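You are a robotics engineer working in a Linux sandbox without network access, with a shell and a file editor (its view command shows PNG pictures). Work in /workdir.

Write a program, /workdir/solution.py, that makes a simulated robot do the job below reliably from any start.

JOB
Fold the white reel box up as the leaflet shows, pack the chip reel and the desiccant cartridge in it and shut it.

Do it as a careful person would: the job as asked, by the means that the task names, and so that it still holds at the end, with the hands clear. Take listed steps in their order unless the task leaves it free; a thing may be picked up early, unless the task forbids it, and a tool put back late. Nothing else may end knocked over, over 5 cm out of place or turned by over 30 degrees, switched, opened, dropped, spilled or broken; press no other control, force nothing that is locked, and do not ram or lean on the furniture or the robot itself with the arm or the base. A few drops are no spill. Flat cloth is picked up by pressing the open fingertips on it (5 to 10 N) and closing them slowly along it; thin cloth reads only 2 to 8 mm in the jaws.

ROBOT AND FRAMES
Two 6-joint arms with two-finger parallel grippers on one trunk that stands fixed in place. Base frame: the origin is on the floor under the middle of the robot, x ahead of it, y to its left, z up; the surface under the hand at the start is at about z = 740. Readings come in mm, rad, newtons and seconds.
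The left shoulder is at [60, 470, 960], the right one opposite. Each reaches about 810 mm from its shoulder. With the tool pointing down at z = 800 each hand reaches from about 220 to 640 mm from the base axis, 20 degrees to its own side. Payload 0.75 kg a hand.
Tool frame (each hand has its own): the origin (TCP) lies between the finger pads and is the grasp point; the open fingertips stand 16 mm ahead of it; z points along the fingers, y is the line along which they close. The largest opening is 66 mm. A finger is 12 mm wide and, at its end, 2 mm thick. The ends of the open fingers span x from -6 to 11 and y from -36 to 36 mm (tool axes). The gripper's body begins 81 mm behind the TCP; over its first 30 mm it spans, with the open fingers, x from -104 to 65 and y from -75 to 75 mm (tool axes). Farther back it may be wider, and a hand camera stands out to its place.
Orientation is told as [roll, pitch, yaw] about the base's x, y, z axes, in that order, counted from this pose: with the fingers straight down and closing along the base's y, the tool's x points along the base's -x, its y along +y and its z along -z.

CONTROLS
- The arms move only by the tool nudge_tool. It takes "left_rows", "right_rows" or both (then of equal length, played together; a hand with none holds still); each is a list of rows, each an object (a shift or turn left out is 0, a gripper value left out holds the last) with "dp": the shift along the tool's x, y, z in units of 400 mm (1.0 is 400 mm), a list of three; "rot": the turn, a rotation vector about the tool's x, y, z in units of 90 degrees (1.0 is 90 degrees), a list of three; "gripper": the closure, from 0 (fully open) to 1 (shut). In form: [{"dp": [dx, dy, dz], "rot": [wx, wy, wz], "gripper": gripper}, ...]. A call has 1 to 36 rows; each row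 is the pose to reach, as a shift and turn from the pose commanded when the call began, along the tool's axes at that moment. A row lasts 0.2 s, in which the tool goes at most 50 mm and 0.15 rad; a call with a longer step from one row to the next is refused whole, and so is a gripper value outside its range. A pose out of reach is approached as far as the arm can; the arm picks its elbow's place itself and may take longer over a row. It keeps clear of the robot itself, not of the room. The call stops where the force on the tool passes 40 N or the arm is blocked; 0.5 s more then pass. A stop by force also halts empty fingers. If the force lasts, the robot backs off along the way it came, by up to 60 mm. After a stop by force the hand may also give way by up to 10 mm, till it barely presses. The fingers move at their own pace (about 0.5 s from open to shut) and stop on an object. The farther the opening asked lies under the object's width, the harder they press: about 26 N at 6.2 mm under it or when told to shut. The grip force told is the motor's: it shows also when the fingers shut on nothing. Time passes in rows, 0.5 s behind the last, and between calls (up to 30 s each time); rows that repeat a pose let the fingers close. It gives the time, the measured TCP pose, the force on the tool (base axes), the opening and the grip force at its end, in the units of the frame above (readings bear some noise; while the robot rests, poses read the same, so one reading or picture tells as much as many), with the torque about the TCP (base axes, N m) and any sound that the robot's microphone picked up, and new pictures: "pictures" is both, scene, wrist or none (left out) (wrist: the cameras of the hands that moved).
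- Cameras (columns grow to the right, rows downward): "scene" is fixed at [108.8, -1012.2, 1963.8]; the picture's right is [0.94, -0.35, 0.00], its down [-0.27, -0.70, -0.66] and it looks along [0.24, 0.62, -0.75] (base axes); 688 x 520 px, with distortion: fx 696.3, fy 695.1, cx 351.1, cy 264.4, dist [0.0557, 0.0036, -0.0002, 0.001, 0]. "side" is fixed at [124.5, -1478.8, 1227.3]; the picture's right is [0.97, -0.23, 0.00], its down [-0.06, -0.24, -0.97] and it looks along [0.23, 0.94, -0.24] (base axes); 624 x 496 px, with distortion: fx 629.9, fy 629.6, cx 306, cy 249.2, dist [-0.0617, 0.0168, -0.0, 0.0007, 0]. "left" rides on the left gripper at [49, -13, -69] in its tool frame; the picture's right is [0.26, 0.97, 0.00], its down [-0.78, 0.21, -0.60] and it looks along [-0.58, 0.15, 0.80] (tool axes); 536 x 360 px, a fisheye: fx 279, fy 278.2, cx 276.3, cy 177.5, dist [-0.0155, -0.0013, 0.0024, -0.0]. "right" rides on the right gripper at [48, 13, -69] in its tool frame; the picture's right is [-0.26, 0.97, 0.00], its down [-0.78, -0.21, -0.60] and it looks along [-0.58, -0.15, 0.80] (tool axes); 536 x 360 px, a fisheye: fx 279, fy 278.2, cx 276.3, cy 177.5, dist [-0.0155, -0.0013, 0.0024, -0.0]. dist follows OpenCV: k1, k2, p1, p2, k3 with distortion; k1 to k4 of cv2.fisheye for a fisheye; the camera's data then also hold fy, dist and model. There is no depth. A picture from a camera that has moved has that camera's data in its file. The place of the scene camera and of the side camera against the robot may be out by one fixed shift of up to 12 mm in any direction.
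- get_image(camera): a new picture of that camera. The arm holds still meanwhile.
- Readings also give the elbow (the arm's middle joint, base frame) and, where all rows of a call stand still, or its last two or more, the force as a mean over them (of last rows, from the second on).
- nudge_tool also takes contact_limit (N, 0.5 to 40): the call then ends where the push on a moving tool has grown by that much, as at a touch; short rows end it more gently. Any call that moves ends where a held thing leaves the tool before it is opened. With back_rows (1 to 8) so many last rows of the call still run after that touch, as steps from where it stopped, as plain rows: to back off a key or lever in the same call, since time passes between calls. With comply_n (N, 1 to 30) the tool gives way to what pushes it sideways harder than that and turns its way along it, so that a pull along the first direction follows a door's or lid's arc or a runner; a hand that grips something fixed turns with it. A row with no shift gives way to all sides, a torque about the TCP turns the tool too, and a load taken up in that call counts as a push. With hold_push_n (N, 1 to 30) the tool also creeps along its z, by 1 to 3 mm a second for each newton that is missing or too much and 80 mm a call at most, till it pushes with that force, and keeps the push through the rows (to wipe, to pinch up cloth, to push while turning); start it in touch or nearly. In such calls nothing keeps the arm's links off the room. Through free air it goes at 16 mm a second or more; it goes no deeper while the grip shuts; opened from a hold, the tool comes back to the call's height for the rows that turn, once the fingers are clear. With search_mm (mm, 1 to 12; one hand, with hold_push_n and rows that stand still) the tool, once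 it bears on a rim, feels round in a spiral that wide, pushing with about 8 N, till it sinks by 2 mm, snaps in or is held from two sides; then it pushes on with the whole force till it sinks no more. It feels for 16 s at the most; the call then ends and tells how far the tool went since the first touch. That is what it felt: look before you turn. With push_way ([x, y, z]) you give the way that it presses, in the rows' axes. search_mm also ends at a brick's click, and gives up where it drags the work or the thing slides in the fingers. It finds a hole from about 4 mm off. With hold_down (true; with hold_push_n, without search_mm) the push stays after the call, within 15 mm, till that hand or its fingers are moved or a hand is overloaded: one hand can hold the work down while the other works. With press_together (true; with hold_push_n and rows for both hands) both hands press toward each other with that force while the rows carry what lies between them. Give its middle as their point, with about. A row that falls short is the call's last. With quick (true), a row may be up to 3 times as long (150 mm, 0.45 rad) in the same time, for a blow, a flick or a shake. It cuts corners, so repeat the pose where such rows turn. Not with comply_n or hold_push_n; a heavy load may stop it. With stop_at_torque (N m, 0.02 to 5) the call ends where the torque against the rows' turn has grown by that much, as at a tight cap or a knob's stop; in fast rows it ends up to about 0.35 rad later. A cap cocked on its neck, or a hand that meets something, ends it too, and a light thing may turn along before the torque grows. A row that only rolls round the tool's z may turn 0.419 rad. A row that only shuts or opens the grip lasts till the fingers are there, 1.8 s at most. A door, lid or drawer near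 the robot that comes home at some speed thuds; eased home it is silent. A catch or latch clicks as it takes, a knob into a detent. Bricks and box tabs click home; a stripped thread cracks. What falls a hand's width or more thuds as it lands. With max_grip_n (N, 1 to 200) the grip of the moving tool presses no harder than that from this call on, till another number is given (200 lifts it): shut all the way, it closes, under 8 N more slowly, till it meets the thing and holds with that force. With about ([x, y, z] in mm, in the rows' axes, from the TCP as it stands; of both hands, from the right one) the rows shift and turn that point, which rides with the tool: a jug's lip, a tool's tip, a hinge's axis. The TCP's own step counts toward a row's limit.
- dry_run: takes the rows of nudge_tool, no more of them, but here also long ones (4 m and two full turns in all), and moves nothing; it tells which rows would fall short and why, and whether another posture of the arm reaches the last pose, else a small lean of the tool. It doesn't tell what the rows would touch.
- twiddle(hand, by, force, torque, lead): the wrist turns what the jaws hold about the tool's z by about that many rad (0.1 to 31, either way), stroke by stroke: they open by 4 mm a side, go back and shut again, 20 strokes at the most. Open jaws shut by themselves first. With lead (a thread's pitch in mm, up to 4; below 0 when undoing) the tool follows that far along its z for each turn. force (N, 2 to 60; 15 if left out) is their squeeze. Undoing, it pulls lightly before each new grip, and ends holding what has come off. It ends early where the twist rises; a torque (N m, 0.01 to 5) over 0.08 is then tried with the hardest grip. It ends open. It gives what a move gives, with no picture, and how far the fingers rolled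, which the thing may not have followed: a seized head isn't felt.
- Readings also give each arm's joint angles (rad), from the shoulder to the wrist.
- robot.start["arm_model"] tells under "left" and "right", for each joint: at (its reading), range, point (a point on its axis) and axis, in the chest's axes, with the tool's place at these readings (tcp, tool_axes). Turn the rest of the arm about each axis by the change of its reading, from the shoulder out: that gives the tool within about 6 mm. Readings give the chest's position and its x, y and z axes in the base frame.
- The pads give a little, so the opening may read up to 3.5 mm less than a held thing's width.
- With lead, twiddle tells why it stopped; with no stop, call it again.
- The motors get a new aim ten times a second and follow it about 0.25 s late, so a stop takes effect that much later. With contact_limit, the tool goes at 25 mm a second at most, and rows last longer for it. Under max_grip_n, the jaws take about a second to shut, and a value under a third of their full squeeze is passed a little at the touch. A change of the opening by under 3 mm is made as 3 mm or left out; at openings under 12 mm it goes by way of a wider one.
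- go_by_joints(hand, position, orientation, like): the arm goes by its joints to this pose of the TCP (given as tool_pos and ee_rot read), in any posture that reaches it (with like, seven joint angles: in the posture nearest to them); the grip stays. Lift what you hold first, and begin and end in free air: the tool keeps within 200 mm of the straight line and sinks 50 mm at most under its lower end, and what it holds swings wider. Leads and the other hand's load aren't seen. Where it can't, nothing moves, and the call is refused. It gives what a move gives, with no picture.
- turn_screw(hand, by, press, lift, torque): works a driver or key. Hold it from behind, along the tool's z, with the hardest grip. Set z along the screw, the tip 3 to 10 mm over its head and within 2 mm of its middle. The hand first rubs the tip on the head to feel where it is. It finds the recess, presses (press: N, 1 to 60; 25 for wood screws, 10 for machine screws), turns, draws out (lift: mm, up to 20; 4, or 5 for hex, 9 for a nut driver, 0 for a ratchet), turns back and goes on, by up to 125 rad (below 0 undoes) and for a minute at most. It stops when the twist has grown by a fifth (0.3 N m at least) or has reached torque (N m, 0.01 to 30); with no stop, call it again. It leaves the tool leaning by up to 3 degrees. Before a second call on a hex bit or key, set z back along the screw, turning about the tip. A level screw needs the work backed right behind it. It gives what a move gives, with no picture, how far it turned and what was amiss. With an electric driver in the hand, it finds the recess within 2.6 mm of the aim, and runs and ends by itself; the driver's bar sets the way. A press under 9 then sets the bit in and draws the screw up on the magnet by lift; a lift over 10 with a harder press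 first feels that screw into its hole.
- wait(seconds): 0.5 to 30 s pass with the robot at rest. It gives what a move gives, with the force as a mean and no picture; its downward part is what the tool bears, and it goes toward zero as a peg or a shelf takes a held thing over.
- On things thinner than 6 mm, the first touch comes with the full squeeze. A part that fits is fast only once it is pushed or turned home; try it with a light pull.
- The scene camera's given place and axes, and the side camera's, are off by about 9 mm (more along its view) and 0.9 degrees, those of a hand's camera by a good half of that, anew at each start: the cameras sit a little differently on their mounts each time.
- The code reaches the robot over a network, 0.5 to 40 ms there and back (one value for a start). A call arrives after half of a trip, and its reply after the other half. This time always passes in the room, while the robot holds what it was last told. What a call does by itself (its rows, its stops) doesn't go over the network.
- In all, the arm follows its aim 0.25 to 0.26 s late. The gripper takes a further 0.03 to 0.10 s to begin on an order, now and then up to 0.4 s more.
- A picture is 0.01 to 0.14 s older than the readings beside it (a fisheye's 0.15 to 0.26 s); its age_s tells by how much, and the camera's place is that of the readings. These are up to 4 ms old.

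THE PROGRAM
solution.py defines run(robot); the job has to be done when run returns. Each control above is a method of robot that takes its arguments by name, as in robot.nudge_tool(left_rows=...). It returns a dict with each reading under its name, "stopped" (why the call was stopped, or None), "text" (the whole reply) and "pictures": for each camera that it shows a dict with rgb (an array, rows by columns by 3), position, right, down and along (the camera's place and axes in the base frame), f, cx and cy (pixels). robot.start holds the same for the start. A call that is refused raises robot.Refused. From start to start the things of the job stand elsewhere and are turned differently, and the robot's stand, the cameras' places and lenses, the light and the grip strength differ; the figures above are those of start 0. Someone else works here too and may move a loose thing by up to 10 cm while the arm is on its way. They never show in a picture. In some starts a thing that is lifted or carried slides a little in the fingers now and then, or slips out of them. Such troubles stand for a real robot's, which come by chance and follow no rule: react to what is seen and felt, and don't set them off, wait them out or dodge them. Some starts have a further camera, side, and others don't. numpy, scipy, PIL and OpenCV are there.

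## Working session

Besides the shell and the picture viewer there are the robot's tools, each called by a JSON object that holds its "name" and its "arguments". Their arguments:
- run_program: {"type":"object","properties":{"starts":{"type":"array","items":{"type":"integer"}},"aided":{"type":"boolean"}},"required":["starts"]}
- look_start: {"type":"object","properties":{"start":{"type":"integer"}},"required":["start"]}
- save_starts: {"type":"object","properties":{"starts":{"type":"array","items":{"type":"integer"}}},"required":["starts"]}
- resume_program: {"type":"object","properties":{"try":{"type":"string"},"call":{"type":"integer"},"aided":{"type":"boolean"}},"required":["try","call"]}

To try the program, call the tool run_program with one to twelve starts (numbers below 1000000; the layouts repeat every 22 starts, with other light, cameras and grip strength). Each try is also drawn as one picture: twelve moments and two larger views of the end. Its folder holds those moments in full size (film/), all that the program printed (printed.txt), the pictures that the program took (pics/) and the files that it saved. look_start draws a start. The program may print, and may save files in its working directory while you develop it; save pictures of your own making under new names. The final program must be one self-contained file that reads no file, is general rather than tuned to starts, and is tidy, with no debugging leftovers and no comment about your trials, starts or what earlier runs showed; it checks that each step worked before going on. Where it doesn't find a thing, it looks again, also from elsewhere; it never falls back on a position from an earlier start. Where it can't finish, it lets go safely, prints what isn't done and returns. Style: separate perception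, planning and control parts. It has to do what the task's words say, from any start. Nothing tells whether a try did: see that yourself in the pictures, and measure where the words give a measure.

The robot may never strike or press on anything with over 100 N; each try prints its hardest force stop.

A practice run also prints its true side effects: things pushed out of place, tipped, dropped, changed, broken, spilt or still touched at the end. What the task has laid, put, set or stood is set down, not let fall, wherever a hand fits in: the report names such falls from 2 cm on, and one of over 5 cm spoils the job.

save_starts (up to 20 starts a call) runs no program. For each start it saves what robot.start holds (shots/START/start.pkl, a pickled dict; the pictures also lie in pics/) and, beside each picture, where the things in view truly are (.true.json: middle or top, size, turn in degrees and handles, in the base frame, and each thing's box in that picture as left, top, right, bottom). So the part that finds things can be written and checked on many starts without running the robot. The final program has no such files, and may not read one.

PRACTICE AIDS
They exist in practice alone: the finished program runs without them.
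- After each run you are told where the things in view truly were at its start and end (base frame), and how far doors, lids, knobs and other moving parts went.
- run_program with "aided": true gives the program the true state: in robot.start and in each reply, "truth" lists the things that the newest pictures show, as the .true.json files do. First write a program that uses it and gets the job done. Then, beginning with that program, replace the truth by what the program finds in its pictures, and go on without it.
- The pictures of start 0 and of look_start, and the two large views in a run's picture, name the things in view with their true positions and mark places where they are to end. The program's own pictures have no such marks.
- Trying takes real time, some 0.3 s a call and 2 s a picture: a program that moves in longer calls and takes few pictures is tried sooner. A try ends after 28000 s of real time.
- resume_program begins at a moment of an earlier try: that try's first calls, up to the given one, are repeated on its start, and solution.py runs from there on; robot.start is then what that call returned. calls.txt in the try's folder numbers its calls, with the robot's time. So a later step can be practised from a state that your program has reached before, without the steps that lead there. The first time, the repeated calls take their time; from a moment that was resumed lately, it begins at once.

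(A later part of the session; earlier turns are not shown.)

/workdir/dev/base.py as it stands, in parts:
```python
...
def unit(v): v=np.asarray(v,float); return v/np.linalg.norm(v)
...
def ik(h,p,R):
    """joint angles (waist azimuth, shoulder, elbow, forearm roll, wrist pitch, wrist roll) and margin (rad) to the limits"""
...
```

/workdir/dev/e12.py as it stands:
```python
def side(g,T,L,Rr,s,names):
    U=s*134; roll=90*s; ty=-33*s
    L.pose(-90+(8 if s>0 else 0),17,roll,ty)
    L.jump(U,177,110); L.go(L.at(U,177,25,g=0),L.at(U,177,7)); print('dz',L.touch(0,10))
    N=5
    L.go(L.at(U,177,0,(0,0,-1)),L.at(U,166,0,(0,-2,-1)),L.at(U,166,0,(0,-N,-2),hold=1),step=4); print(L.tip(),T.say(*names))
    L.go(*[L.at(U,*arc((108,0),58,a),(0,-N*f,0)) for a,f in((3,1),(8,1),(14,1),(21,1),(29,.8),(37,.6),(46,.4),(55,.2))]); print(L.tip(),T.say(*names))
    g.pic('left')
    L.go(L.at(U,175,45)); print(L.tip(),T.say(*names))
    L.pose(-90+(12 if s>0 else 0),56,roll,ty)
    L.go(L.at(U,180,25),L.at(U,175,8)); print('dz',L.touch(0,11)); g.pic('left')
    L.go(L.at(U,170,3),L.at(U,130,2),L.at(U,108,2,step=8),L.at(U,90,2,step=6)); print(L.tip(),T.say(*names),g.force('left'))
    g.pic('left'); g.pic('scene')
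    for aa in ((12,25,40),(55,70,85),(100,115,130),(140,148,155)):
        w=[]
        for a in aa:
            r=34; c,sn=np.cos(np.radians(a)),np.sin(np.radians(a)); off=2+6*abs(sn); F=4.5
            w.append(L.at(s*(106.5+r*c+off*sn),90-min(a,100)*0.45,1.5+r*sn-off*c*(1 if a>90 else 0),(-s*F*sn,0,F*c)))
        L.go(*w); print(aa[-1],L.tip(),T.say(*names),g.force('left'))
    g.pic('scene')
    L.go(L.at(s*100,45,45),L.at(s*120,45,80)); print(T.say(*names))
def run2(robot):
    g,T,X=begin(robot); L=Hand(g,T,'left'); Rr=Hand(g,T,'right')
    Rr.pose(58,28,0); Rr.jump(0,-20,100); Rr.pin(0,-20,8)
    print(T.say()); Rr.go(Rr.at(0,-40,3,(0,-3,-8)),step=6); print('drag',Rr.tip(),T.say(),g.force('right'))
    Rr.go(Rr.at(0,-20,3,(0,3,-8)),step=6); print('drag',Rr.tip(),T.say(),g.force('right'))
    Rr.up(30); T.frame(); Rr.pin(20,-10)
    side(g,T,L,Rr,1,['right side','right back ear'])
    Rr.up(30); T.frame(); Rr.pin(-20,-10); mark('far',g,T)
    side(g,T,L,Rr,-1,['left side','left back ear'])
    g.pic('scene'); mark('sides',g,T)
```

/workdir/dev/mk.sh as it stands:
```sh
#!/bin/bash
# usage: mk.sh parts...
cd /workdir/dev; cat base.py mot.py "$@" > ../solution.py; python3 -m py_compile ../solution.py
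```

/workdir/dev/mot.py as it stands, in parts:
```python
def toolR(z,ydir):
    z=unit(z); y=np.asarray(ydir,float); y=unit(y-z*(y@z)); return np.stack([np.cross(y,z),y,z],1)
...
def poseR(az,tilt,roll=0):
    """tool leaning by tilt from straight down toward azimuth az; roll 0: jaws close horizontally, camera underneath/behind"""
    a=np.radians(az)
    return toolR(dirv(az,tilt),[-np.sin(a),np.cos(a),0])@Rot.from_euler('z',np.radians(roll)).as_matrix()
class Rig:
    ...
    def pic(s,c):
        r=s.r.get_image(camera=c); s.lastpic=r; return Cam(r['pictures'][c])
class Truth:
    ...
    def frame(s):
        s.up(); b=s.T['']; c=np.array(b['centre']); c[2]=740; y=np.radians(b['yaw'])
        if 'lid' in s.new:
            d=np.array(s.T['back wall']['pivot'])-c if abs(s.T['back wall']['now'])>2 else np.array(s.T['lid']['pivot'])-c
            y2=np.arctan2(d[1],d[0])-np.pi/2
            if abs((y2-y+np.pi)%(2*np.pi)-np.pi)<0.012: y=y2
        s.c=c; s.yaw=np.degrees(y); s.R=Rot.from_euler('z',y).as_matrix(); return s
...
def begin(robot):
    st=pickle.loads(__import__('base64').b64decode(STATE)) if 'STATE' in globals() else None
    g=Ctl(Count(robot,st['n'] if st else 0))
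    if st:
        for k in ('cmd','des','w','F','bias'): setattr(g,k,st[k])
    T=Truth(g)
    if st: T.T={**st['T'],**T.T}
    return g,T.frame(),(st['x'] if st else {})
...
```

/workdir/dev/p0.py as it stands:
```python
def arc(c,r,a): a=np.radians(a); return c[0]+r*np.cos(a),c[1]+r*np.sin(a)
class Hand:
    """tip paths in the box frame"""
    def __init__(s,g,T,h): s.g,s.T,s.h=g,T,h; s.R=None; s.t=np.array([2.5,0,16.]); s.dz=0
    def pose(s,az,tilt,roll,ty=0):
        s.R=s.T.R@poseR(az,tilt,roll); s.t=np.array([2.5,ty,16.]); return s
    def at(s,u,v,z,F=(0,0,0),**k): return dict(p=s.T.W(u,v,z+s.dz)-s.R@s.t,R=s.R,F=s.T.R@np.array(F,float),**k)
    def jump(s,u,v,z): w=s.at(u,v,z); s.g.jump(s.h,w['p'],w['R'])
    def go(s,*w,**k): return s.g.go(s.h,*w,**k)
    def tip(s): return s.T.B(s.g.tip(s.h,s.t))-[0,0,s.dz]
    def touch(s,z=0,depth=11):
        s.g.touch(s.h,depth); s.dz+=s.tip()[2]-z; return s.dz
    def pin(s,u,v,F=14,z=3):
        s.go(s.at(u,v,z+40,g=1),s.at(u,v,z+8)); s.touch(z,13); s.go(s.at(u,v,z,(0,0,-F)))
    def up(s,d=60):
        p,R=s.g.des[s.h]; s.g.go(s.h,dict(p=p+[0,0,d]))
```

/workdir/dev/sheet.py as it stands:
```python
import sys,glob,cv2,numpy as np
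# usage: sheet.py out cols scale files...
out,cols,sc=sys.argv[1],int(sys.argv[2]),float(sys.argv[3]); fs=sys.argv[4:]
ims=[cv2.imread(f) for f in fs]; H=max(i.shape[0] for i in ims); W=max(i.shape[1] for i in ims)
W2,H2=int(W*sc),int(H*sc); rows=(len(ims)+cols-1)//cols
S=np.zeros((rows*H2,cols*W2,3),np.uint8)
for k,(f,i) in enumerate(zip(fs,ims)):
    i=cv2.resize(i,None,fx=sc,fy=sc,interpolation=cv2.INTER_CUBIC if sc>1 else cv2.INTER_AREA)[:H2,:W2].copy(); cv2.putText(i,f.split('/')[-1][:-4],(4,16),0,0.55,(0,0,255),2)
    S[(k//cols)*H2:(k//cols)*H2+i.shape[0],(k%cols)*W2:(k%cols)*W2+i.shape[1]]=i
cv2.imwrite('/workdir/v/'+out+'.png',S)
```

```bash
cd /workdir; python3 - <<'EOF'
import sys; sys.path.insert(0,'/workdir/dev')
from base import *
exec(open('/workdir/dev/mot.py').read())
np.set_printoptions(precision=0)
for x in (285,553):
  for az in (-100,-90,-75,-60):
    for roll in (90,-90):
      out=[]
      for tilt,y in ((17,240),(56,240),(56,110)):
        R=poseR(az,tilt,roll); p=np.array([x,y,740])-R@[2.5,-33*np.sign(roll),16]
        q,m=ik('left',p,R); out.append('%s %.2f'%(np.degrees(q) if q is not None else None,m))
      print(x,az,roll,*out)
EOF
python3 -c "
import pickle
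d=pickle.load(open('/workdir/shots/0/start.pkl','rb')); print([j['range'] for j in d['arm_model']['left']['joints']] if 'joints' in d['arm_model']['left'] else d['arm_model']['left'])"
```

```text
285 -100 90 [ -41.   20.  131.  -38.   24. -177.] -0.03 [ -16.   32.  138.  -89.   56. -102.] 0.67 [ -39.   35.  125. -105.   49. -113.] 0.61
285 -100 -90 [-41.  21. 131. -37.  24.   3.] 0.86 [-16.  32. 137. -89.  56.  77.] 0.66 [ -38.   35.  124. -104.   49.   66.] 0.60
285 -90 90 [-42.  20. 132. -39.  20. 174.] 0.02 [ -17.   31.  144. -104.   55.  -96.] 0.68 [ -42.   34.  130. -121.   46. -106.] 0.63
285 -90 -90 [-41.  20. 132. -38.  21.  -6.] 0.87 [ -17.   31.  143. -103.   54.   83.] 0.68 [ -41.   34.  130. -120.   46.   73.] 0.63
285 -75 90 [-43.  19. 133. -36.  15. 156.] 0.34 [ -23.   31.  151. -128.   57.  -89.] 0.69 [ -49.   32.  136. -149.   45.  -98.] 0.46
285 -75 -90 [-42.  20. 133. -35.  16. -24.] 0.88 [ -22.   31.  150. -127.   56.   91.] 0.69 [ -48.   32.  135. -148.   45.   82.] 0.48
285 -60 90 [-45.  19. 134. -23.  11. 128.] 0.82 [ -33.   31.  156. -155.   62.  -86.] 0.35 [ -57.   32.  138. -177.   46.  -91.] -0.03
285 -60 -90 [-44.  19. 134. -24.  12. -51.] 0.88 [ -31.   31.  155. -153.   62.   94.] 0.38 [ -56.   32.  138. -176.   45.   89.] -0.01
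553 -100 90 [-22.  51.  68. -19.  59. 178.] -0.05 [  -8.   58.   70.  -61.   72. -147.] 0.22 [ -21.   64.   56.  -64.   65. -160.] 0.10
553 -100 -90 [-22.  52.  66. -19.  60.  -2.] 0.31 [ -8.  58.  68. -61.  72.  32.] 0.20 [-21.  65.  53. -63.  66.  19.] 0.08
553 -90 90 [-22.  50.  70. -19.  55. 168.] 0.12 [  -8.   53.   80.  -68.   62. -145.] 0.30 [ -22.   59.   68.  -71.   54. -157.] 0.20
553 -90 -90 [-22.  51.  68. -19.  56. -12.] 0.33 [ -8.  54.  78. -68.  63.  34.] 0.28 [-22.  59.  66. -70.  55.  22.] 0.18
553 -75 90 [-23.  49.  72. -18.  50. 153.] 0.37 [ -10.   48.   92.  -83.   49. -140.] 0.39 [ -25.   53.   80.  -86.   40. -151.] 0.30
553 -75 -90 [-22.  50.  71. -18.  50. -27.] 0.35 [ -9.  48.  91. -82.  50.  39.] 0.38 [-24.  53.  79. -85.  40.  28.] 0.29
553 -60 90 [-23.  48.  74. -14.  45. 136.] 0.38 [ -13.   44.  102. -103.   39. -132.] 0.46 [ -28.   49.   89. -109.   27. -140.] 0.36
553 -60 -90 [-23.  49.  73. -14.  46. -44.] 0.37 [ -12.   44.  101. -102.   39.   47.] 0.45 [ -28.   49.   88. -108.   28.   39.] 0.36
{'at': [0.91124, 0.30875, 0.0, 1.30097, 0.00105, 1.54758, 0.90583], 'range': [[-3.05433, 3.05433], [-1.81514, 1.22173], [0.0, 0.0], [0.03491, 3.10669], [-3.05433, 3.05433], [-1.8326, 2.19911], [-3.05433, 3.05433]], 'point': [[60.0, 470.0, -48.1], [60.0, 470.0, 0.0], [60.0, 470.0, 0.0], [150.6, 353.1, 267.7], [273.1, 195.2, 259.9], [334.3, 116.2, 256.0], [333.2, 117.4, 151.3]], 'axis': [[0.0, 0.0, -1.0], [0.7903, 0.6128, 0.0], [0.0, 0.0, 0.0], [0.7903, 0.6128, 0.0], [-0.6123, 0.7897, 0.039], [0.7902, 0.6128, -0.001], [0.0105, -0.0118, 0.9999]], 'slides': [False, False, False, False, False, False, False], 'tcp': [332.3, 118.6, 56.3], 'tool_axes': [[-0.9999, 0.0045, 0.0098], [0.0046, 0.9999, 0.0118], [-0.0097, 0.0118, -0.9999]]}
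```

```bash
cd /workdir; sed -i 's/roll=90\*s; ty=-33\*s/roll=-90; ty=33/; /print(T.say()); Rr.go/d; /Rr.go(Rr.at(0,-20,3,(0,3,-8))/d; s/Rr.jump(0,-20,100); Rr.pin(0,-20,8)/Rr.jump(20,-10,100)/; s/    Rr.up(30); T.frame(); Rr.pin(20,-10)/    Rr.pin(20,-10); T.frame()/' dev/e12.py; dev/mk.sh p0.py e12.py
```

```text
(no output)
```

{"name": "run_program", "arguments": {"starts": [21], "aided": true}}

```text
start 21: the program ran to its end; ended at 54 s after 47 calls; force stops 1, the hardest at 40 N; side effects: ship box back is still touched; ship box lid is still touched; ship box left side is still touched; picture: runs/018_start21/film.png
truly, at the start (base frame, mm): white reel box middle [413.0, 59.0, 741.0], turned -3.0 degrees; chip reel middle [475.0, -314.0, 835.0], turned 34.0 degrees; white reel box inside top [413.0, 61.0, 743.0], turned -3.0 degrees; desiccant cartridge middle [449.0, 547.0, 748.0], turned 65.0 degrees; white reel box lid middle [427.0, 328.0, 741.0], turned to 0.0 degrees (shut 90.0, open 0.0); white reel box back wall middle [420.0, 196.0, 741.0], turned to -0.0 degrees (shut 90.0, open 0.0); white reel box left lid wing middle [305.0, 338.0, 741.0], turned to 0.0 degrees (shut 90.0, open 0.0); white reel box right lid wing middle [550.0, 325.0, 741.0], turned to 0.0 degrees (shut 90.0, open 0.0); white reel box left back ear middle [288.0, 203.0, 741.0], turned to 0.0 degrees (shut 90.0, open 0.0); white reel box right back ear middle [552.0, 189.0, 741.0], turned to 0.0 degrees (shut 90.0, open 0.0); white reel box lid flap middle [434.0, 456.0, 741.0], turned to 0.0 degrees (shut 90.0, open 0.0); white reel box left side middle [281.0, 66.0, 741.0], turned to 0.0 degrees (shut 90.0, open 0.0); white reel box right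 side middle [545.0, 52.0, 741.0], turned to 0.0 degrees (shut 90.0, open 0.0); box leaflet middle [778.0, 120.0, 873.0], turned -81.0 degrees; white reel box front wall middle [405.0, -78.0, 741.0], turned to -0.0 degrees (shut 90.0, open 0.0)
truly, at the end (base frame, mm): white reel box middle [306.0, -114.0, 767.0], turned -18.0 degrees; chip reel middle [481.0, -321.0, 835.0], turned 41.0 degrees; white reel box inside top [306.0, -113.0, 769.0], turned -18.0 degrees; desiccant cartridge middle [449.0, 547.0, 748.0], turned 65.0 degrees; white reel box back wall middle [349.0, 13.0, 793.0], turned to 7.7 degrees (shut 90.0, open 0.0); white reel box left lid wing middle [275.0, 176.0, 828.0], turned to 0.2 degrees (shut 90.0, open 0.0); white reel box left back ear middle [224.0, 55.0, 789.0], turned to 0.0 degrees (shut 90.0, open 0.0); white reel box lid middle [390.0, 134.0, 824.0], turned to -4.7 degrees (shut 90.0, open 0.0); white reel box right back ear middle [473.0, -32.0, 797.0], turned to 21.9 degrees (shut 90.0, open 0.0); white reel box right lid wing middle [507.0, 99.0, 822.0], turned to 0.9 degrees (shut 90.0, open 0.0); white reel box right side middle [431.0, -156.0, 764.0], turned to 0.8 degrees (shut 90.0, open 0.0); white reel box left side middle [181.0, -72.0, 767.0], turned to -9.4 degrees (shut 90.0, open 0.0); white reel box lid flap middle [430.0, 252.0, 852.0], turned to 0.1 degrees (shut 90.0, open 0.0); white reel box front wall middle [263.0, -243.0, 747.0], turned to 5.3 degrees (shut 90.0, open 0.0); white reel box right front ear middle [388.0, -285.0, 744.0], turned to 5.7 degrees (shut 90.0, open 0.0); white reel box wall top middle [253.0, -270.0, 745.0], turned to 2.3 degrees (shut 90.0, open 0.0)
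truly, parts that move: white reel box lid turns from 90 (shut) to 0 (open) degrees: 0 at the start, -4.7 to 2.8 on the way, -4.7 at the end; white reel box back wall turns from 90 (shut) to 0 (open) degrees: -0 at the start, -5.3 to 7.7 on the way, 7.7 at the end; white reel box left lid wing turns from 90 (shut) to 0 (open) degrees: 0 at the start, 0 to 0.2 on the way, 0.2 at the end; white reel box right lid wing turns from 90 (shut) to 0 (open) degrees: 0 at the start, -0.2 to 0.9 on the way, 0.9 at the end; white reel box left back ear turns from 90 (shut) to 0 (open) degrees: 0 at the start, 0 to 0 on the way, 0 at the end; white reel box right back ear turns from 90 (shut) to 0 (open) degrees: 0 at the start, 0 to 52.2 on the way, 21.9 at the end; white reel box lid flap turns from 90 (shut) to 0 (open) degrees: 0 at the start, 0 to 0.1 on the way, 0.1 at the end; white reel box left side turns from 90 (shut) to 0 (open) degrees: 0 at the start, -9.4 to 1.2 on the way, -9.4 at the end
dz 1.8505675403403075
[134.1 173.5   0.2] box [413.0, 60.0, 741.0] y-3.0 t0 right side=0.0 right back ear=0.0
[133.9 145.1  47.1] box [413.0, 59.0, 741.0] y-3.0 t0 right side=-0.0 right back ear=52.2
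[134.3 177.5  42.9] box [413.0, 59.0, 741.0] y-3.0 t0 right side=-0.0 right back ear=21.9
dz 9.09261990437551
[141.4 114.3  -0.3] box [413.0, 58.0, 741.0] y-4.0 t0 right side=1.7 right back ear=39.4 [-17.   15.1  12.1]
40 [146.7 108.5   1. ] box [416.0, 56.0, 741.0] y-5.0 t0 right side=5.6 right back ear=42.2 [ 28.9  -0.8 -22.4]
STOPPED stopped in row 3 (left hand): the force on the tool passed its limit at 40 N (the readings are from after the stop); the commanded pose is now the measured one
85 [143.4 109.1  -0.4] box [416.0, 56.0, 742.0] y-5.0 t0 right side=2.9 right back ear=39.6 [-8.3  2.1  0.8]
STOPPED stopped in row 5 (left hand): the arm was blocked (hand on something outside); the commanded pose is now the measured one
130 [134.3 110.3  24. ] box [412.0, 56.0, 754.0] y-4.0 t5 right side=2.7 right back ear=35.4 [-10.4   3.5   1.6]
155 [93.5 66.4 16.6] box [372.0, 17.0, 751.0] y-5.0 t3 right side=1.7 right back ear=37.4 [3.1 5.  0.2]
box [390.0, 18.0, 770.0] y-10.0 t12 right side=2.5 right back ear=46.0
MARK far 27
dz 5.1069498678459695
[-134.3  163.5   -0.1] box [313.0, 4.0, 742.0] y-20.0 t0 left side=1.1 left back ear=0.0
[-134.9  140.3   45.9] box [313.0, 4.0, 742.0] y-20.0 t0 left side=1.1 left back ear=0.0
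[-133.9  175.8   43.3] box [313.0, 4.0, 742.0] y-20.0 t0 left side=1.1 left back ear=0.0
dz 7.499701491828205
[-131.7   94.6    1.3] box [292.0, -75.0, 742.0] y-20.0 t0 left side=1.1 left back ear=0.0 [-4.5  6.4  7.1]
40 [-129.1   72.    28.6] box [292.0, -96.0, 753.0] y-19.0 t3 left side=1.1 left back ear=0.0 [-0.7  0.7 -5.7]
85 [-109.1   56.9   35.3] box [313.0, -116.0, 755.0] y-18.0 t4 left side=1.1 left back ear=0.0 [-6.4  5.1  3.1]
130 [-88.3  51.   24.1] box [325.0, -128.0, 748.0] y-19.0 t2 left side=1.1 left back ear=0.0 [-8.3  7.   3.3]
155 [-80.1  50.8  10.6] box [330.0, -132.0, 743.0] y-20.0 t1 left side=1.1 left back ear=0.0 [-7.3  6.2  4.1]
box [306.0, -115.0, 767.0] y-18.0 t10 left side=-9.4 left back ear=0.0
MARK sides 47
```

```bash
cd /workdir; ls runs/018_start21/pics | head -30; python3 dev/sheet.py a 2 1.0 $(ls runs/018_start21/pics/*.png | grep -v 000_ | head -4)
```

```text
000_left.json
000_left.png
000_right.json
000_right.png
000_scene.json
000_scene.png
000_side.json
000_side.png
012_left.json
012_left.png
017_left.json
017_left.png
019_left.json
019_left.png
020_scene.json
020_scene.png
026_scene.json
026_scene.png
039_left.json
039_left.png
044_left.json
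044_left.png
046_left.json
046_left.png
047_scene.json
047_scene.png
052_scene.json
052_scene.png
054_scene.json
054_scene.png
```

View /workdir/v/a.png

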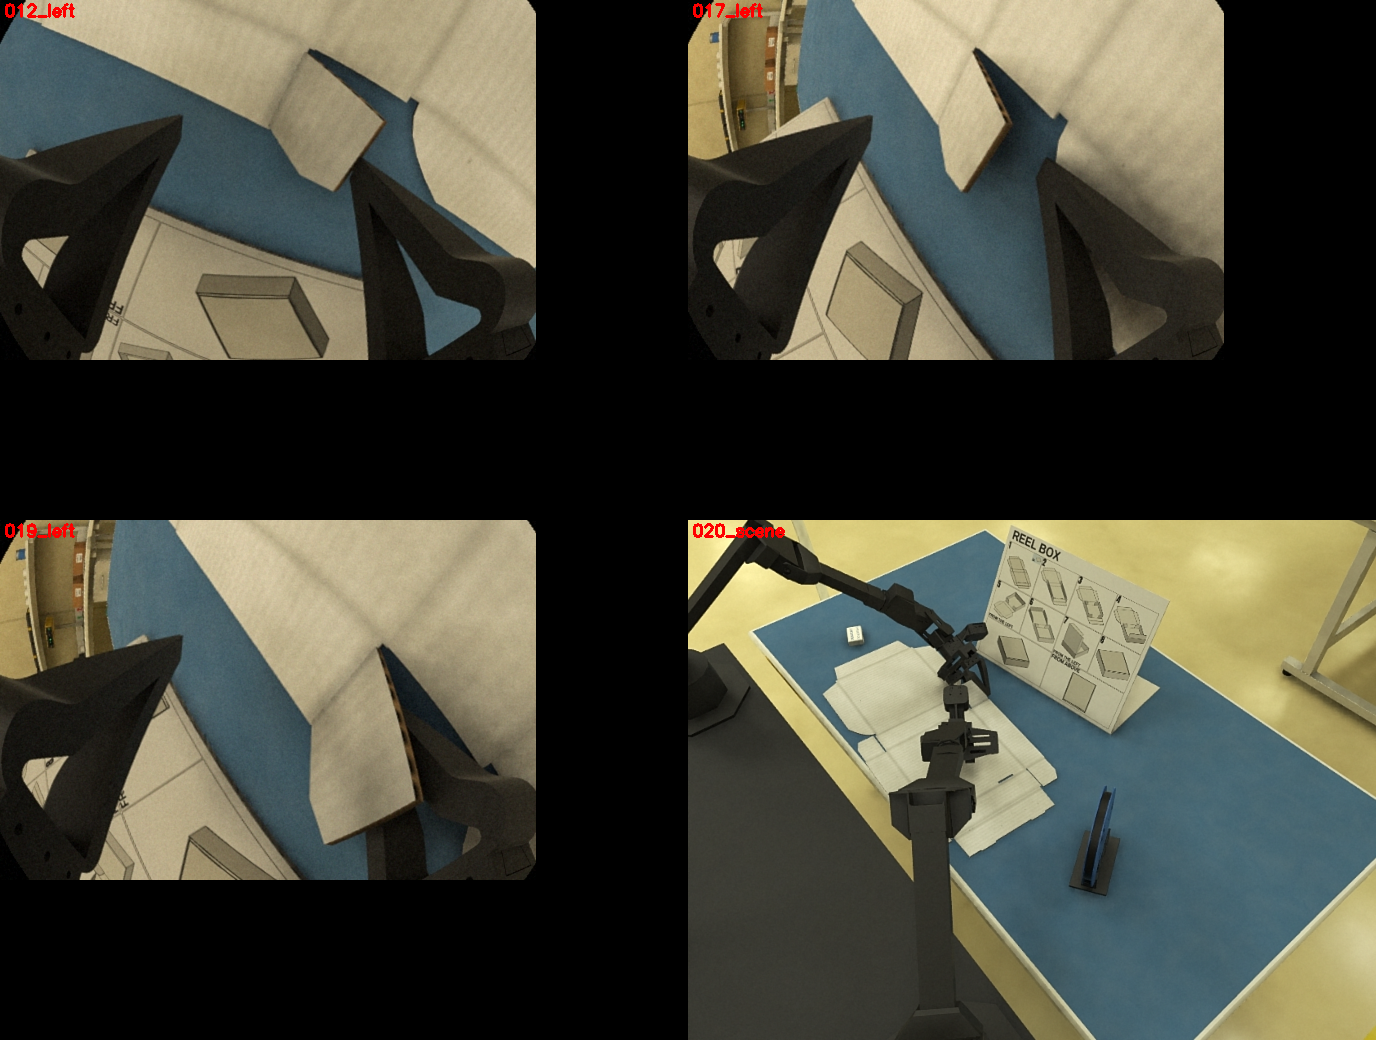

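```bash
cd /workdir; cat dev/e9.py dev/e10.py; for r in 013_start21 014_start4 015_start4; do echo == $r; cut -c1-220 runs/$r/printed.txt | head -30; done
```

```text
def run2(robot):
    g,T,X=begin(robot); g.r.n=39
    tR=np.array([2.5,-33,16.]); V=-50; z0=-0.5
    def at(u,z,F=(0,0,0),**k): return dict(p=T.W(u,V,z)-RR@tR,R=RR,F=T.R@np.array(F,float),**k)
    def rep(tag): print(tag,T.B(g.tip('right',tR)),g.err('right'),g.force('right'),T.say('right side'))
    z=unit(T.R@np.array([-0.12,0.0,-1])); RR=toolR(z,T.R@np.array([-1,0,0]))
    g.jump('right',T.W(135,V,30)-RR@tR,RR); rep('s')
    def arc(a,r,L=4,**k):
        a_=np.radians(a); c,s=np.cos(a_),np.sin(a_)
        return at(106.5+r*c+2*s,z0+1.5+r*s-2*c,(-L*s,0,L*c),**k)
    for top,wait in ((150,0),(165,0),(178,0),(178,10),(178,0),(178,0)):
        g.go('right',*[arc(a,36,3 if a<170 else 7) for a in list(range(90,top,15))+[top]],step=12); a=T.say('right side'); e=g.err('right')
        if wait: g.last=g.r.wait(seconds=wait)
        g.go('right',*[arc(a,36,0) for a in list(range(top-15,90,-15))],at(140,z0+36),step=15); print(top,wait,e,a,T.say('right side')[-5:])
    g.pic('right'); g.pic('scene')
    g.last=g.r.wait(seconds=10); print(T.say('right side')); mark('a',g,T)
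def run2(robot):
    g,T,X=begin(robot)
    RL=poseR(-68,38); tL=np.array([2.5,0,16.])
    g.jump('left',T.W(-30,-75,100)-RL@tL,RL)
    g.go('left',dict(p=T.W(-30,-75,12)-RL@tL))
    z=g.touch('left'); g.go('left',dict(F=(0,0,-16))); print(z,g.force('left'))
    V=-85
    def at(u,z,F=(0,0,0),**k): return dict(p=T.W(u,V,z)-RR@tR,R=RR,F=T.R@np.array(F,float),**k)
    first=True
    for kind,lean,N in [('pad',0.0,6),('pad',0.0,6),('pad',0.15,6),('pad',0.15,6),('pad',0.3,6),('pad',0.3,6),('pad',0.3,10),('out',-0.3,6),('out',-0.3,6),('out',0,6),('out',0,6),('out',0.3,6),('out',0.3,6),('side',0,6),('side',0,6),('side',0.3,6),('side',0.3,6)]:
        T.frame()
        z=unit(T.R@np.array([-lean,0.0,-1]))
        RR=toolR(z,T.R@np.array([-1,0,0]) if kind!='side' else T.R@np.array([0,1,0]))
        tR=np.array({'pad':[2.5,-33,16.],'out':[2.5,2,16.],'side':[8.5,0,16.]}[kind]); gg=0 if kind=='pad' else 1
        if first: g.jump('right',[400,-230,1000],RR); g.jump('right',T.W(166,V,100)-RR@tR,RR); first=False; g.pic('right')
        g.go('right',at(166,25,g=gg),at(166,7))
        g.touch('right',9); z0=T.B(g.tip('right',tR))[2]
        g.go('right',at(166,z0,(0,0,-2)),at(158,z0,(-3,0,-3)),at(158,z0,(-N,0,-3),hold=1),step=4); e=T.B(g.tip('right',tR)); T.up(); a0=T.T['right side']['now']
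        g.go('right',at(158,z0+3,(-N,0,0)),at(157.5,z0+8,(-N,0,1)),at(156.5,z0+13,(-N,0,1.5)))
        T.up(); print(kind,lean,N,'z0 %.1f'%z0,e,a0,'->',T.B(g.tip('right',tR)),T.say('right side'))
        g.go('right',at(170,z0+16),step=12)
== 013_start21
762.3 [ 0.5 -2.6 16.4]
touch [-132.1 -183.6   -0.4] [-1.3 -1.8  0. ] [-10.  -20.5  28.7] box [413.0, 59.0, 741.0] y-3.0 t0 left front ear=0.0 left side=0.0
MARK a 11
STOPPED stopped in row 4 (right hand): the force on the tool passed its limit at 48 N (the readings are from after the stop); the commanded pose is now the measured one
edge [-131.7 -183.4    0.5] [0. 0. 0.] [0.3 0.2 1.8] box [413.0, 59.0, 741.0] y-3.0 t0 left front ear=0.0 left side=0.0
edge8 [-134.4 -160.6    5.1] [-4.3  8.   5.7] [-3.1 -4.2  4.6] box [413.0, 59.0, 741.0] y-3.0 t0 left front ear=-0.0 left side=0.0
a10 [-132.6 -159.1   18.4] [-2.8  8.2  8.4] [ 3.   4.1 -8.6] box [413.0, 59.0, 741.0] y-3.0 t0 left front ear=-0.0 left side=0.0
a25 [-131.6 -157.8   30.4] [-1.9  5.   5.2] [-0.7 -0.5 -7.9] box [413.0, 59.0, 741.0] y-3.0 t0 left front ear=-0.0 left side=0.0
a45 [-132.1 -149.4   44.8] [-2.6  1.7  2.2] [-0.4 -1.2 -7. ] box [413.0, 59.0, 741.0] y-3.0 t0 left front ear=-0.0 left side=0.0
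off [-129.2 -184.2   43.6] [0.3 0.6 4.1] [ 4.7  4.4 -8. ] box [413.0, 59.0, 741.0] y-3.0 t0 left front ear=-0.0 left side=0.0
STOPPED stopped in row 3 (right hand): the force on the tool passed its limit at 43 N (the readings are from after the stop); the commanded pose is now the measured one
v-140 [-128.1 -174.9   -0.3] [0. 0. 0.] [-4.6 -9.3 10.6] box [413.0, 59.0, 741.0] y-3.0 t0 left front ear=-0.0 left side=0.0
STOPPED stopped in row 4 (right hand): the force on the tool passed its limit at 40 N (the readings are from after the stop); the commanded pose is now the measured one
v-120 [-126.8 -172.4    0.2] [0. 0. 0.] [0.8 0.6 2.8] box [413.0, 59.0, 741.0] y-3.0 t0 left front ear=-0.0 left side=0.0
v-105 [-140.9 -106.4    3. ] [ 3.7 -1.8  3.5] [-1.3 -7.5  6.4] box [417.0, 79.0, 741.0] y-6.0 t0 left front ear=-0.0 left side=0.0
v-90 [-142.5  -90.9    2.9] [ 2.1 -1.2  3.4] [-1.9 -7.2  6.1] box [418.0, 81.0, 742.0] y-6.0 t0 left front ear=-0.0 left side=-0.0
MARK b 26
== 014_start4
s [135.1 -51.2  27.7] [-0.1 -1.1 -2.4] [-9.4 -8.   1.9] box [358.0, -93.0, 741.0] y-8.0 t0 right side=68.2
150 0 [ 5.5 -2.6  4.1] box [358.0, -93.0, 741.0] y-8.0 t0 right side=136.2 =71.2
165 0 [10.5 -1.2  9.3] box [358.0, -93.0, 741.0] y-8.0 t0 right side=139.0 =74.7
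178 0 [12.  -1.  14.6] box [358.0, -93.0, 741.0] y-8.0 t0 right side=142.9 =78.7
178 10 [11.  -0.3 14.1] box [358.0, -93.0, 741.0] y-8.0 t0 right side=144.7 =94.8
178 0 [ 3.  -0.6  8.4] box [358.0, -93.0, 741.0] y-8.0 t0 right side=160.8 =95.2
178 0 [2.2 0.1 9.2] box [358.0, -93.0, 741.0] y-8.0 t0 right side=160.6 =95.4
box [358.0, -93.0, 741.0] y-8.0 t0 right side=95.4
MARK a 56
== 015_start4
757.6 [ 3.9 -8.6 17.8]
pad 0.0 6 z0 0.6 [156.9 -87.8   0.4] -0.0 -> [139.3 -77.6   9.2] box [365.0, -94.0, 741.0] y-5.0 t0 right side=0.2
pad 0.0 6 z0 0.3 [156.7 -86.8   0.2] 0.2 -> [155.  -87.6  10.4] box [365.0, -94.0, 741.0] y-6.0 t0 right side=12.2
pad 0.15 6 z0 -0.7 [157.6 -88.6  -0.6] 0.1 -> [152.  -88.3  12.6] box [364.0, -94.0, 741.0] y-6.0 t0 right side=0.1
pad 0.15 6 z0 -1.0 [158.5 -87.2  -0.5] 0.1 -> [156.8 -87.1  12.4] box [364.0, -94.0, 741.0] y-6.0 t0 right side=14.7
pad 0.3 6 z0 -1.4 [158.2 -88.4  -1.1] 0.1 -> [150.3 -87.4  12.2] box [364.0, -94.0, 741.0] y-6.0 t0 right side=0.1
pad 0.3 6 z0 -1.6 [158.1 -87.2  -1.3] 0.1 -> [139.2 -76.3  11.3] box [364.0, -94.0, 741.0] y-6.0 t0 right side=0.0
pad 0.3 10 z0 -1.5 [158.  -87.6   0.6] 2.0 -> [126.7 -70.8   8.8] box [364.0, -94.0, 741.0] y-6.0 t0 right side=0.0
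out -0.3 6 z0 0.2 [157.5 -85.9   0.4] 0.0 -> [142.9 -78.8   9.8] box [364.0, -94.0, 741.0] y-6.0 t0 right side=-0.0
out -0.3 6 z0 0.2 [157.8 -86.8   0.4] -0.0 -> [143.2 -78.9   7.9] box [364.0, -94.0, 741.0] y-6.0 t0 right side=1.0
out 0 6 z0 -0.9 [157.6 -88.9  -0.7] 1.2 -> [155.8 -89.2  11.1] box [364.0, -94.0, 741.0] y-6.0 t0 right side=14.0
out 0 6 z0 -1.2 [157.2 -87.1  -0.6] 0.4 -> [139.8 -77.6   8.2] box [364.0, -94.0, 741.0] y-6.0 t0 right side=0.5
out 0.3 6 z0 -1.8 [156.8 -88.   -1.7] 0.8 -> [139.3 -76.4  10.8] box [364.0, -94.0, 741.0] y-6.0 t0 right side=0.7
out 0.3 6 z0 -2.2 [156.6 -87.1  -2.2] 0.7 -> [139.9 -76.1  10.7] box [364.0, -94.0, 741.0] y-6.0 t0 right side=0.5
side 0 6 z0 -1.1 [158.1 -88.8  -0.8] 0.5 -> [138.8 -77.7   8.7] box [364.0, -94.0, 741.0] y-6.0 t0 right side=1.2
side 0 6 z0 -1.3 [158.1 -87.3  -1.1] 1.2 -> [139.8 -77.5   8. ] box [364.0, -94.0, 741.0] y-6.0 t0 right side=0.9
side 0.3 6 z0 0.0 [154.6 -87.6   0.3] -0.0 -> [139.9 -77.2  11.7] box [364.0, -94.0, 741.0] y-6.0 t0 right side=-0.0
side 0.3 6 z0 0.8 [152.8 -85.9   1. ] -0.0 -> [141.1 -77.4  12.9] box [364.0, -94.0, 741.0] y-6.0 t0 right side=-0.0
```

```bash
cd /workdir
cat > dev/e13.py <<'EOF'
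def run2(robot):
    g,T,X=begin(robot); L=Hand(g,T,'left'); H=Hand(g,T,'right')
    L.pose(-68,38,0); L.jump(40,-45,100); L.pin(40,-45,15)
    V=-70; first=True
    def ez(): T.up(); return 51.6*np.sin(np.radians(T.T['right side']['now']))
    for lean,N,mode in [(10,3,'s'),(10,6,'s'),(10,9,'s'),(10,12,'s'),(0,6,'s'),(-8,6,'s'),(20,6,'s'),(10,3,'f'),(10,3,'f'),(10,6,'f'),(10,6,'f'),(10,9,'f'),(10,9,'f')]:
        T.frame(); H.pose(180,lean,-90,33)
        if first: g.jump('right',[400,-230,1000],H.R); H.jump(166,V,100); first=False; g.pic('right'); print(H.R[:,1])
        H.go(H.at(166,V,25,g=0),H.at(166,V,7)); H.touch(0,9)
        H.go(H.at(166,V,0,(0,0,-1)),H.at(158,V,0,(-2,0,-1)),H.at(158,V,0,(-N,0,-2),hold=1),step=4)
        out=[]
        def rec(): t=H.tip(); out.append('%.1f,%.1f:%.1f'%(t[0],t[2],ez()))
        rec()
        if mode=='s':
            for z in (0.6,1.5,3,5,8,12):
                H.go(H.at(158-z*z/103,V,z,(-N,0,0))); rec()
                if H.tip()[0]<150: break
        else:
            H.go(H.at(156,V,15,(-N,0,1))); rec()
        print(lean,N,mode,'dz %.1f'%H.dz,' '.join(out))
        H.go(H.at(170,V,16),step=12)
EOF
dev/mk.sh p0.py e13.py
```

```text
(no output)
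```

{"name": "run_program", "arguments": {"starts": [4], "aided": true}}

```text
start 4: the program ran to its end; ended at 98 s after 95 calls; force stops 0; side effects: ship box is still touched; picture: runs/019_start4/film.png
truly, at the start (base frame, mm): white reel box middle [366.0, -94.0, 741.0], turned -5.0 degrees; chip reel middle [580.0, -347.0, 835.0], turned 1.0 degrees; white reel box inside top [367.0, -92.0, 743.0], turned -5.0 degrees; desiccant cartridge middle [557.0, 426.0, 748.0], turned -124.0 degrees; white reel box lid middle [390.0, 174.0, 741.0], turned to 0.0 degrees (shut 90.0, open 0.0); white reel box back wall middle [378.0, 43.0, 741.0], turned to -0.0 degrees (shut 90.0, open 0.0); white reel box right lid wing middle [512.0, 167.0, 741.0], turned to 0.0 degrees (shut 90.0, open 0.0); white reel box left lid wing middle [268.0, 188.0, 741.0], turned to 0.0 degrees (shut 90.0, open 0.0); white reel box lid flap middle [401.0, 301.0, 741.0], turned to 0.0 degrees (shut 90.0, open 0.0); white reel box right back ear middle [510.0, 31.0, 741.0], turned to 0.0 degrees (shut 90.0, open 0.0); white reel box left back ear middle [247.0, 54.0, 741.0], turned to 0.0 degrees (shut 90.0, open 0.0); white reel box right side middle [498.0, -105.0, 741.0], turned to 0.0 degrees (shut 90.0, open 0.0); white reel box left side middle [235.0, -83.0, 741.0], turned to 0.0 degrees (shut 90.0, open 0.0); box leaflet middle [707.0, 17.0, 873.0], turned -90.0 degrees; white reel box front wall middle [355.0, -231.0, 741.0], turned to -0.0 degrees (shut 90.0, open 0.0)
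truly, at the end (base frame, mm): white reel box middle [357.0, -94.0, 741.0], turned -7.0 degrees; chip reel middle [580.0, -347.0, 835.0], turned 1.0 degrees; white reel box inside top [357.0, -92.0, 743.0], turned -7.0 degrees; desiccant cartridge middle [557.0, 426.0, 748.0], turned -124.0 degrees; white reel box right front ear middle [470.0, -247.0, 742.0], turned to 0.0 degrees (shut 90.0, open 0.0); white reel box right side middle [488.0, -111.0, 742.0], turned to 0.5 degrees (shut 90.0, open 0.0); white reel box front wall middle [339.0, -230.0, 742.0], turned to 0.0 degrees (shut 90.0, open 0.0); white reel box wall top middle [336.0, -259.0, 742.0], turned to -0.0 degrees (shut 90.0, open 0.0); white reel box inner wall middle [332.0, -287.0, 742.0], turned to -0.0 degrees (shut 90.0, open 0.0); white reel box left side middle [225.0, -77.0, 742.0], turned to 0.0 degrees (shut 90.0, open 0.0); white reel box back wall middle [374.0, 42.0, 741.0], turned to 0.0 degrees (shut 90.0, open 0.0); reel holder middle [579.0, -347.0, 761.0], turned -89.0 degrees; white reel box right back ear middle [505.0, 25.0, 742.0], turned to 0.0 degrees (shut 90.0, open 0.0); white reel box left front ear middle [208.0, -214.0, 742.0], turned to 0.0 degrees (shut 90.0, open 0.0); white reel box left back ear middle [243.0, 58.0, 742.0], turned to 0.1 degrees (shut 90.0, open 0.0); box leaflet middle [707.0, 17.0, 873.0], turned -90.0 degrees
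truly, parts that move: white reel box lid turns from 90 (shut) to 0 (open) degrees: 0 at the start, 0 to 0 on the way, -0 at the end; white reel box back wall turns from 90 (shut) to 0 (open) degrees: -0 at the start, -0 to -0 on the way, 0 at the end; white reel box right lid wing turns from 90 (shut) to 0 (open) degrees: 0 at the start, 0 to 0 on the way, 0 at the end; white reel box left lid wing turns from 90 (shut) to 0 (open) degrees: 0 at the start, 0 to 0 on the way, 0 at the end; white reel box lid flap turns from 90 (shut) to 0 (open) degrees: 0 at the start, 0 to 0 on the way, 0 at the end; white reel box right back ear turns from 90 (shut) to 0 (open) degrees: 0 at the start, 0 to 0 on the way, 0 at the end; white reel box left back ear turns from 90 (shut) to 0 (open) degrees: 0 at the start, 0 to 0.1 on the way, 0.1 at the end; white reel box right side turns from 90 (shut) to 0 (open) degrees: 0 at the start, 0 to 12.5 on the way, 0.5 at the end
[ 1.  -0.1 -0.2]
10 3 s dz -1.0 156.9,0.2:0.2 157.1,0.9:0.6 157.0,1.2:1.0 157.0,2.3:2.4 156.7,3.4:3.3 156.7,6.1:5.9 149.6,9.3:0.0
10 6 s dz -1.2 157.8,0.3:0.0 157.6,1.4:1.2 157.7,2.8:2.4 156.3,4.1:3.7 156.3,5.3:4.9 156.1,7.6:7.0 155.7,10.3:9.9
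10 9 s dz -1.0 157.3,2.1:2.0 155.3,2.9:2.0 155.1,2.9:2.0 155.2,4.0:3.2 154.9,5.7:4.9 154.4,7.8:7.1 129.9,5.8:0.1
10 12 s dz -1.0 153.3,2.0:1.7 151.8,2.4:1.1 151.8,3.2:1.9 151.5,3.9:2.5 126.4,2.7:-0.0
0 6 s dz 0.1 157.8,1.0:0.9 158.0,2.3:2.1 157.7,2.8:2.9 157.7,3.8:3.6 157.7,5.8:5.8 157.3,7.6:7.9 156.8,11.5:11.2
-8 6 s dz 10.5 149.5,-1.1:0.0 142.1,-1.2:0.0
20 6 s dz 4.1 142.9,-2.7:-0.0 141.2,-2.4:-0.0
10 3 f dz -0.9 158.5,-0.2:0.0 149.0,13.6:-0.0
10 3 f dz -1.0 158.5,0.2:0.1 148.4,14.4:-0.0
10 6 f dz -1.4 158.0,0.8:0.4 144.0,13.4:0.0
10 6 f dz -1.0 158.0,0.8:0.5 144.9,13.6:0.0
10 9 f dz -1.1 156.2,1.9:1.5 128.4,9.5:-0.0
10 9 f dz -1.0 156.4,0.9:0.9 128.3,14.3:0.5
```

```bash
cd /workdir
cat > dev/e14.py <<'EOF'
def run2(robot):
    g,T,X=begin(robot); L=Hand(g,T,'left'); Rr=Hand(g,T,'right')
    if T.c[1]<0: s=1; H,P=Rr,L; P.pose(-68,38,0); pin=(40,-30); V=-70; sv=1; nm='right side'
    else: s=-1; H,P=L,Rr; P.pose(62,36,0); pin=(-40,10); V=70; sv=-1; nm='left side'
    P.jump(*pin,100); P.pin(*pin,15)
    first=True
    for lean,lat,N,sp in [(10,0,6,1),(10,0,6,1),(10,0,6,2),(10,0,6,2),(10,0,4.5,1),(10,0,7.5,1),(5,0,6,1),(16,0,6,1),(16,0,7.5,1),(10,20,6,1),(10,20,6,1),(10,20,6,2),(10,20,4.5,1),(10,20,7.5,1),(5,20,6,1),(16,20,6,1)]:
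        T.frame(); z=unit([-s*np.tan(np.radians(lean)),sv*np.tan(np.radians(lat)),-1]); ys=-sv
        H.R=T.R@toolR(z,[ys,0,0]); H.t=np.array([2.5,33*s*ys,16.])
        if lat: H.t[0]+=6*np.sign(-H.R[2,0])
        if first: g.jump(H.h,[400,-230*sv,1000],H.R); H.jump(s*166,V,100); first=False; g.pic(H.h); print(H.R[:,0])
        H.go(H.at(s*166,V,25,g=0),H.at(s*166,V,7)); H.touch(0,10)
        H.go(H.at(s*166,V,0,(0,0,-1)),H.at(s*158,V,0,(-2*s,0,-1)),H.at(s*158,V,0,(-N*s,0,-2),hold=1),step=4)
        out=[]
        def rec(): t=H.tip(); T.up(); out.append('%.1f,%.1f:%.1f'%(t[0],t[2],51.6*np.sin(np.radians(T.T[nm]['now']))))
        rec()
        H.go(*[H.at(s*(158-z*z/103),V,z,(-N*s,0,0)) for z in np.r_[0.3,0.6,np.arange(1,16.1,sp)]]); rec()
        print(lean,lat,N,sp,'dz %.1f'%H.dz,' '.join(out))
        H.go(H.at(s*172,V,16),step=12)
EOF
dev/mk.sh p0.py e14.py
```

```text
(no output)
```

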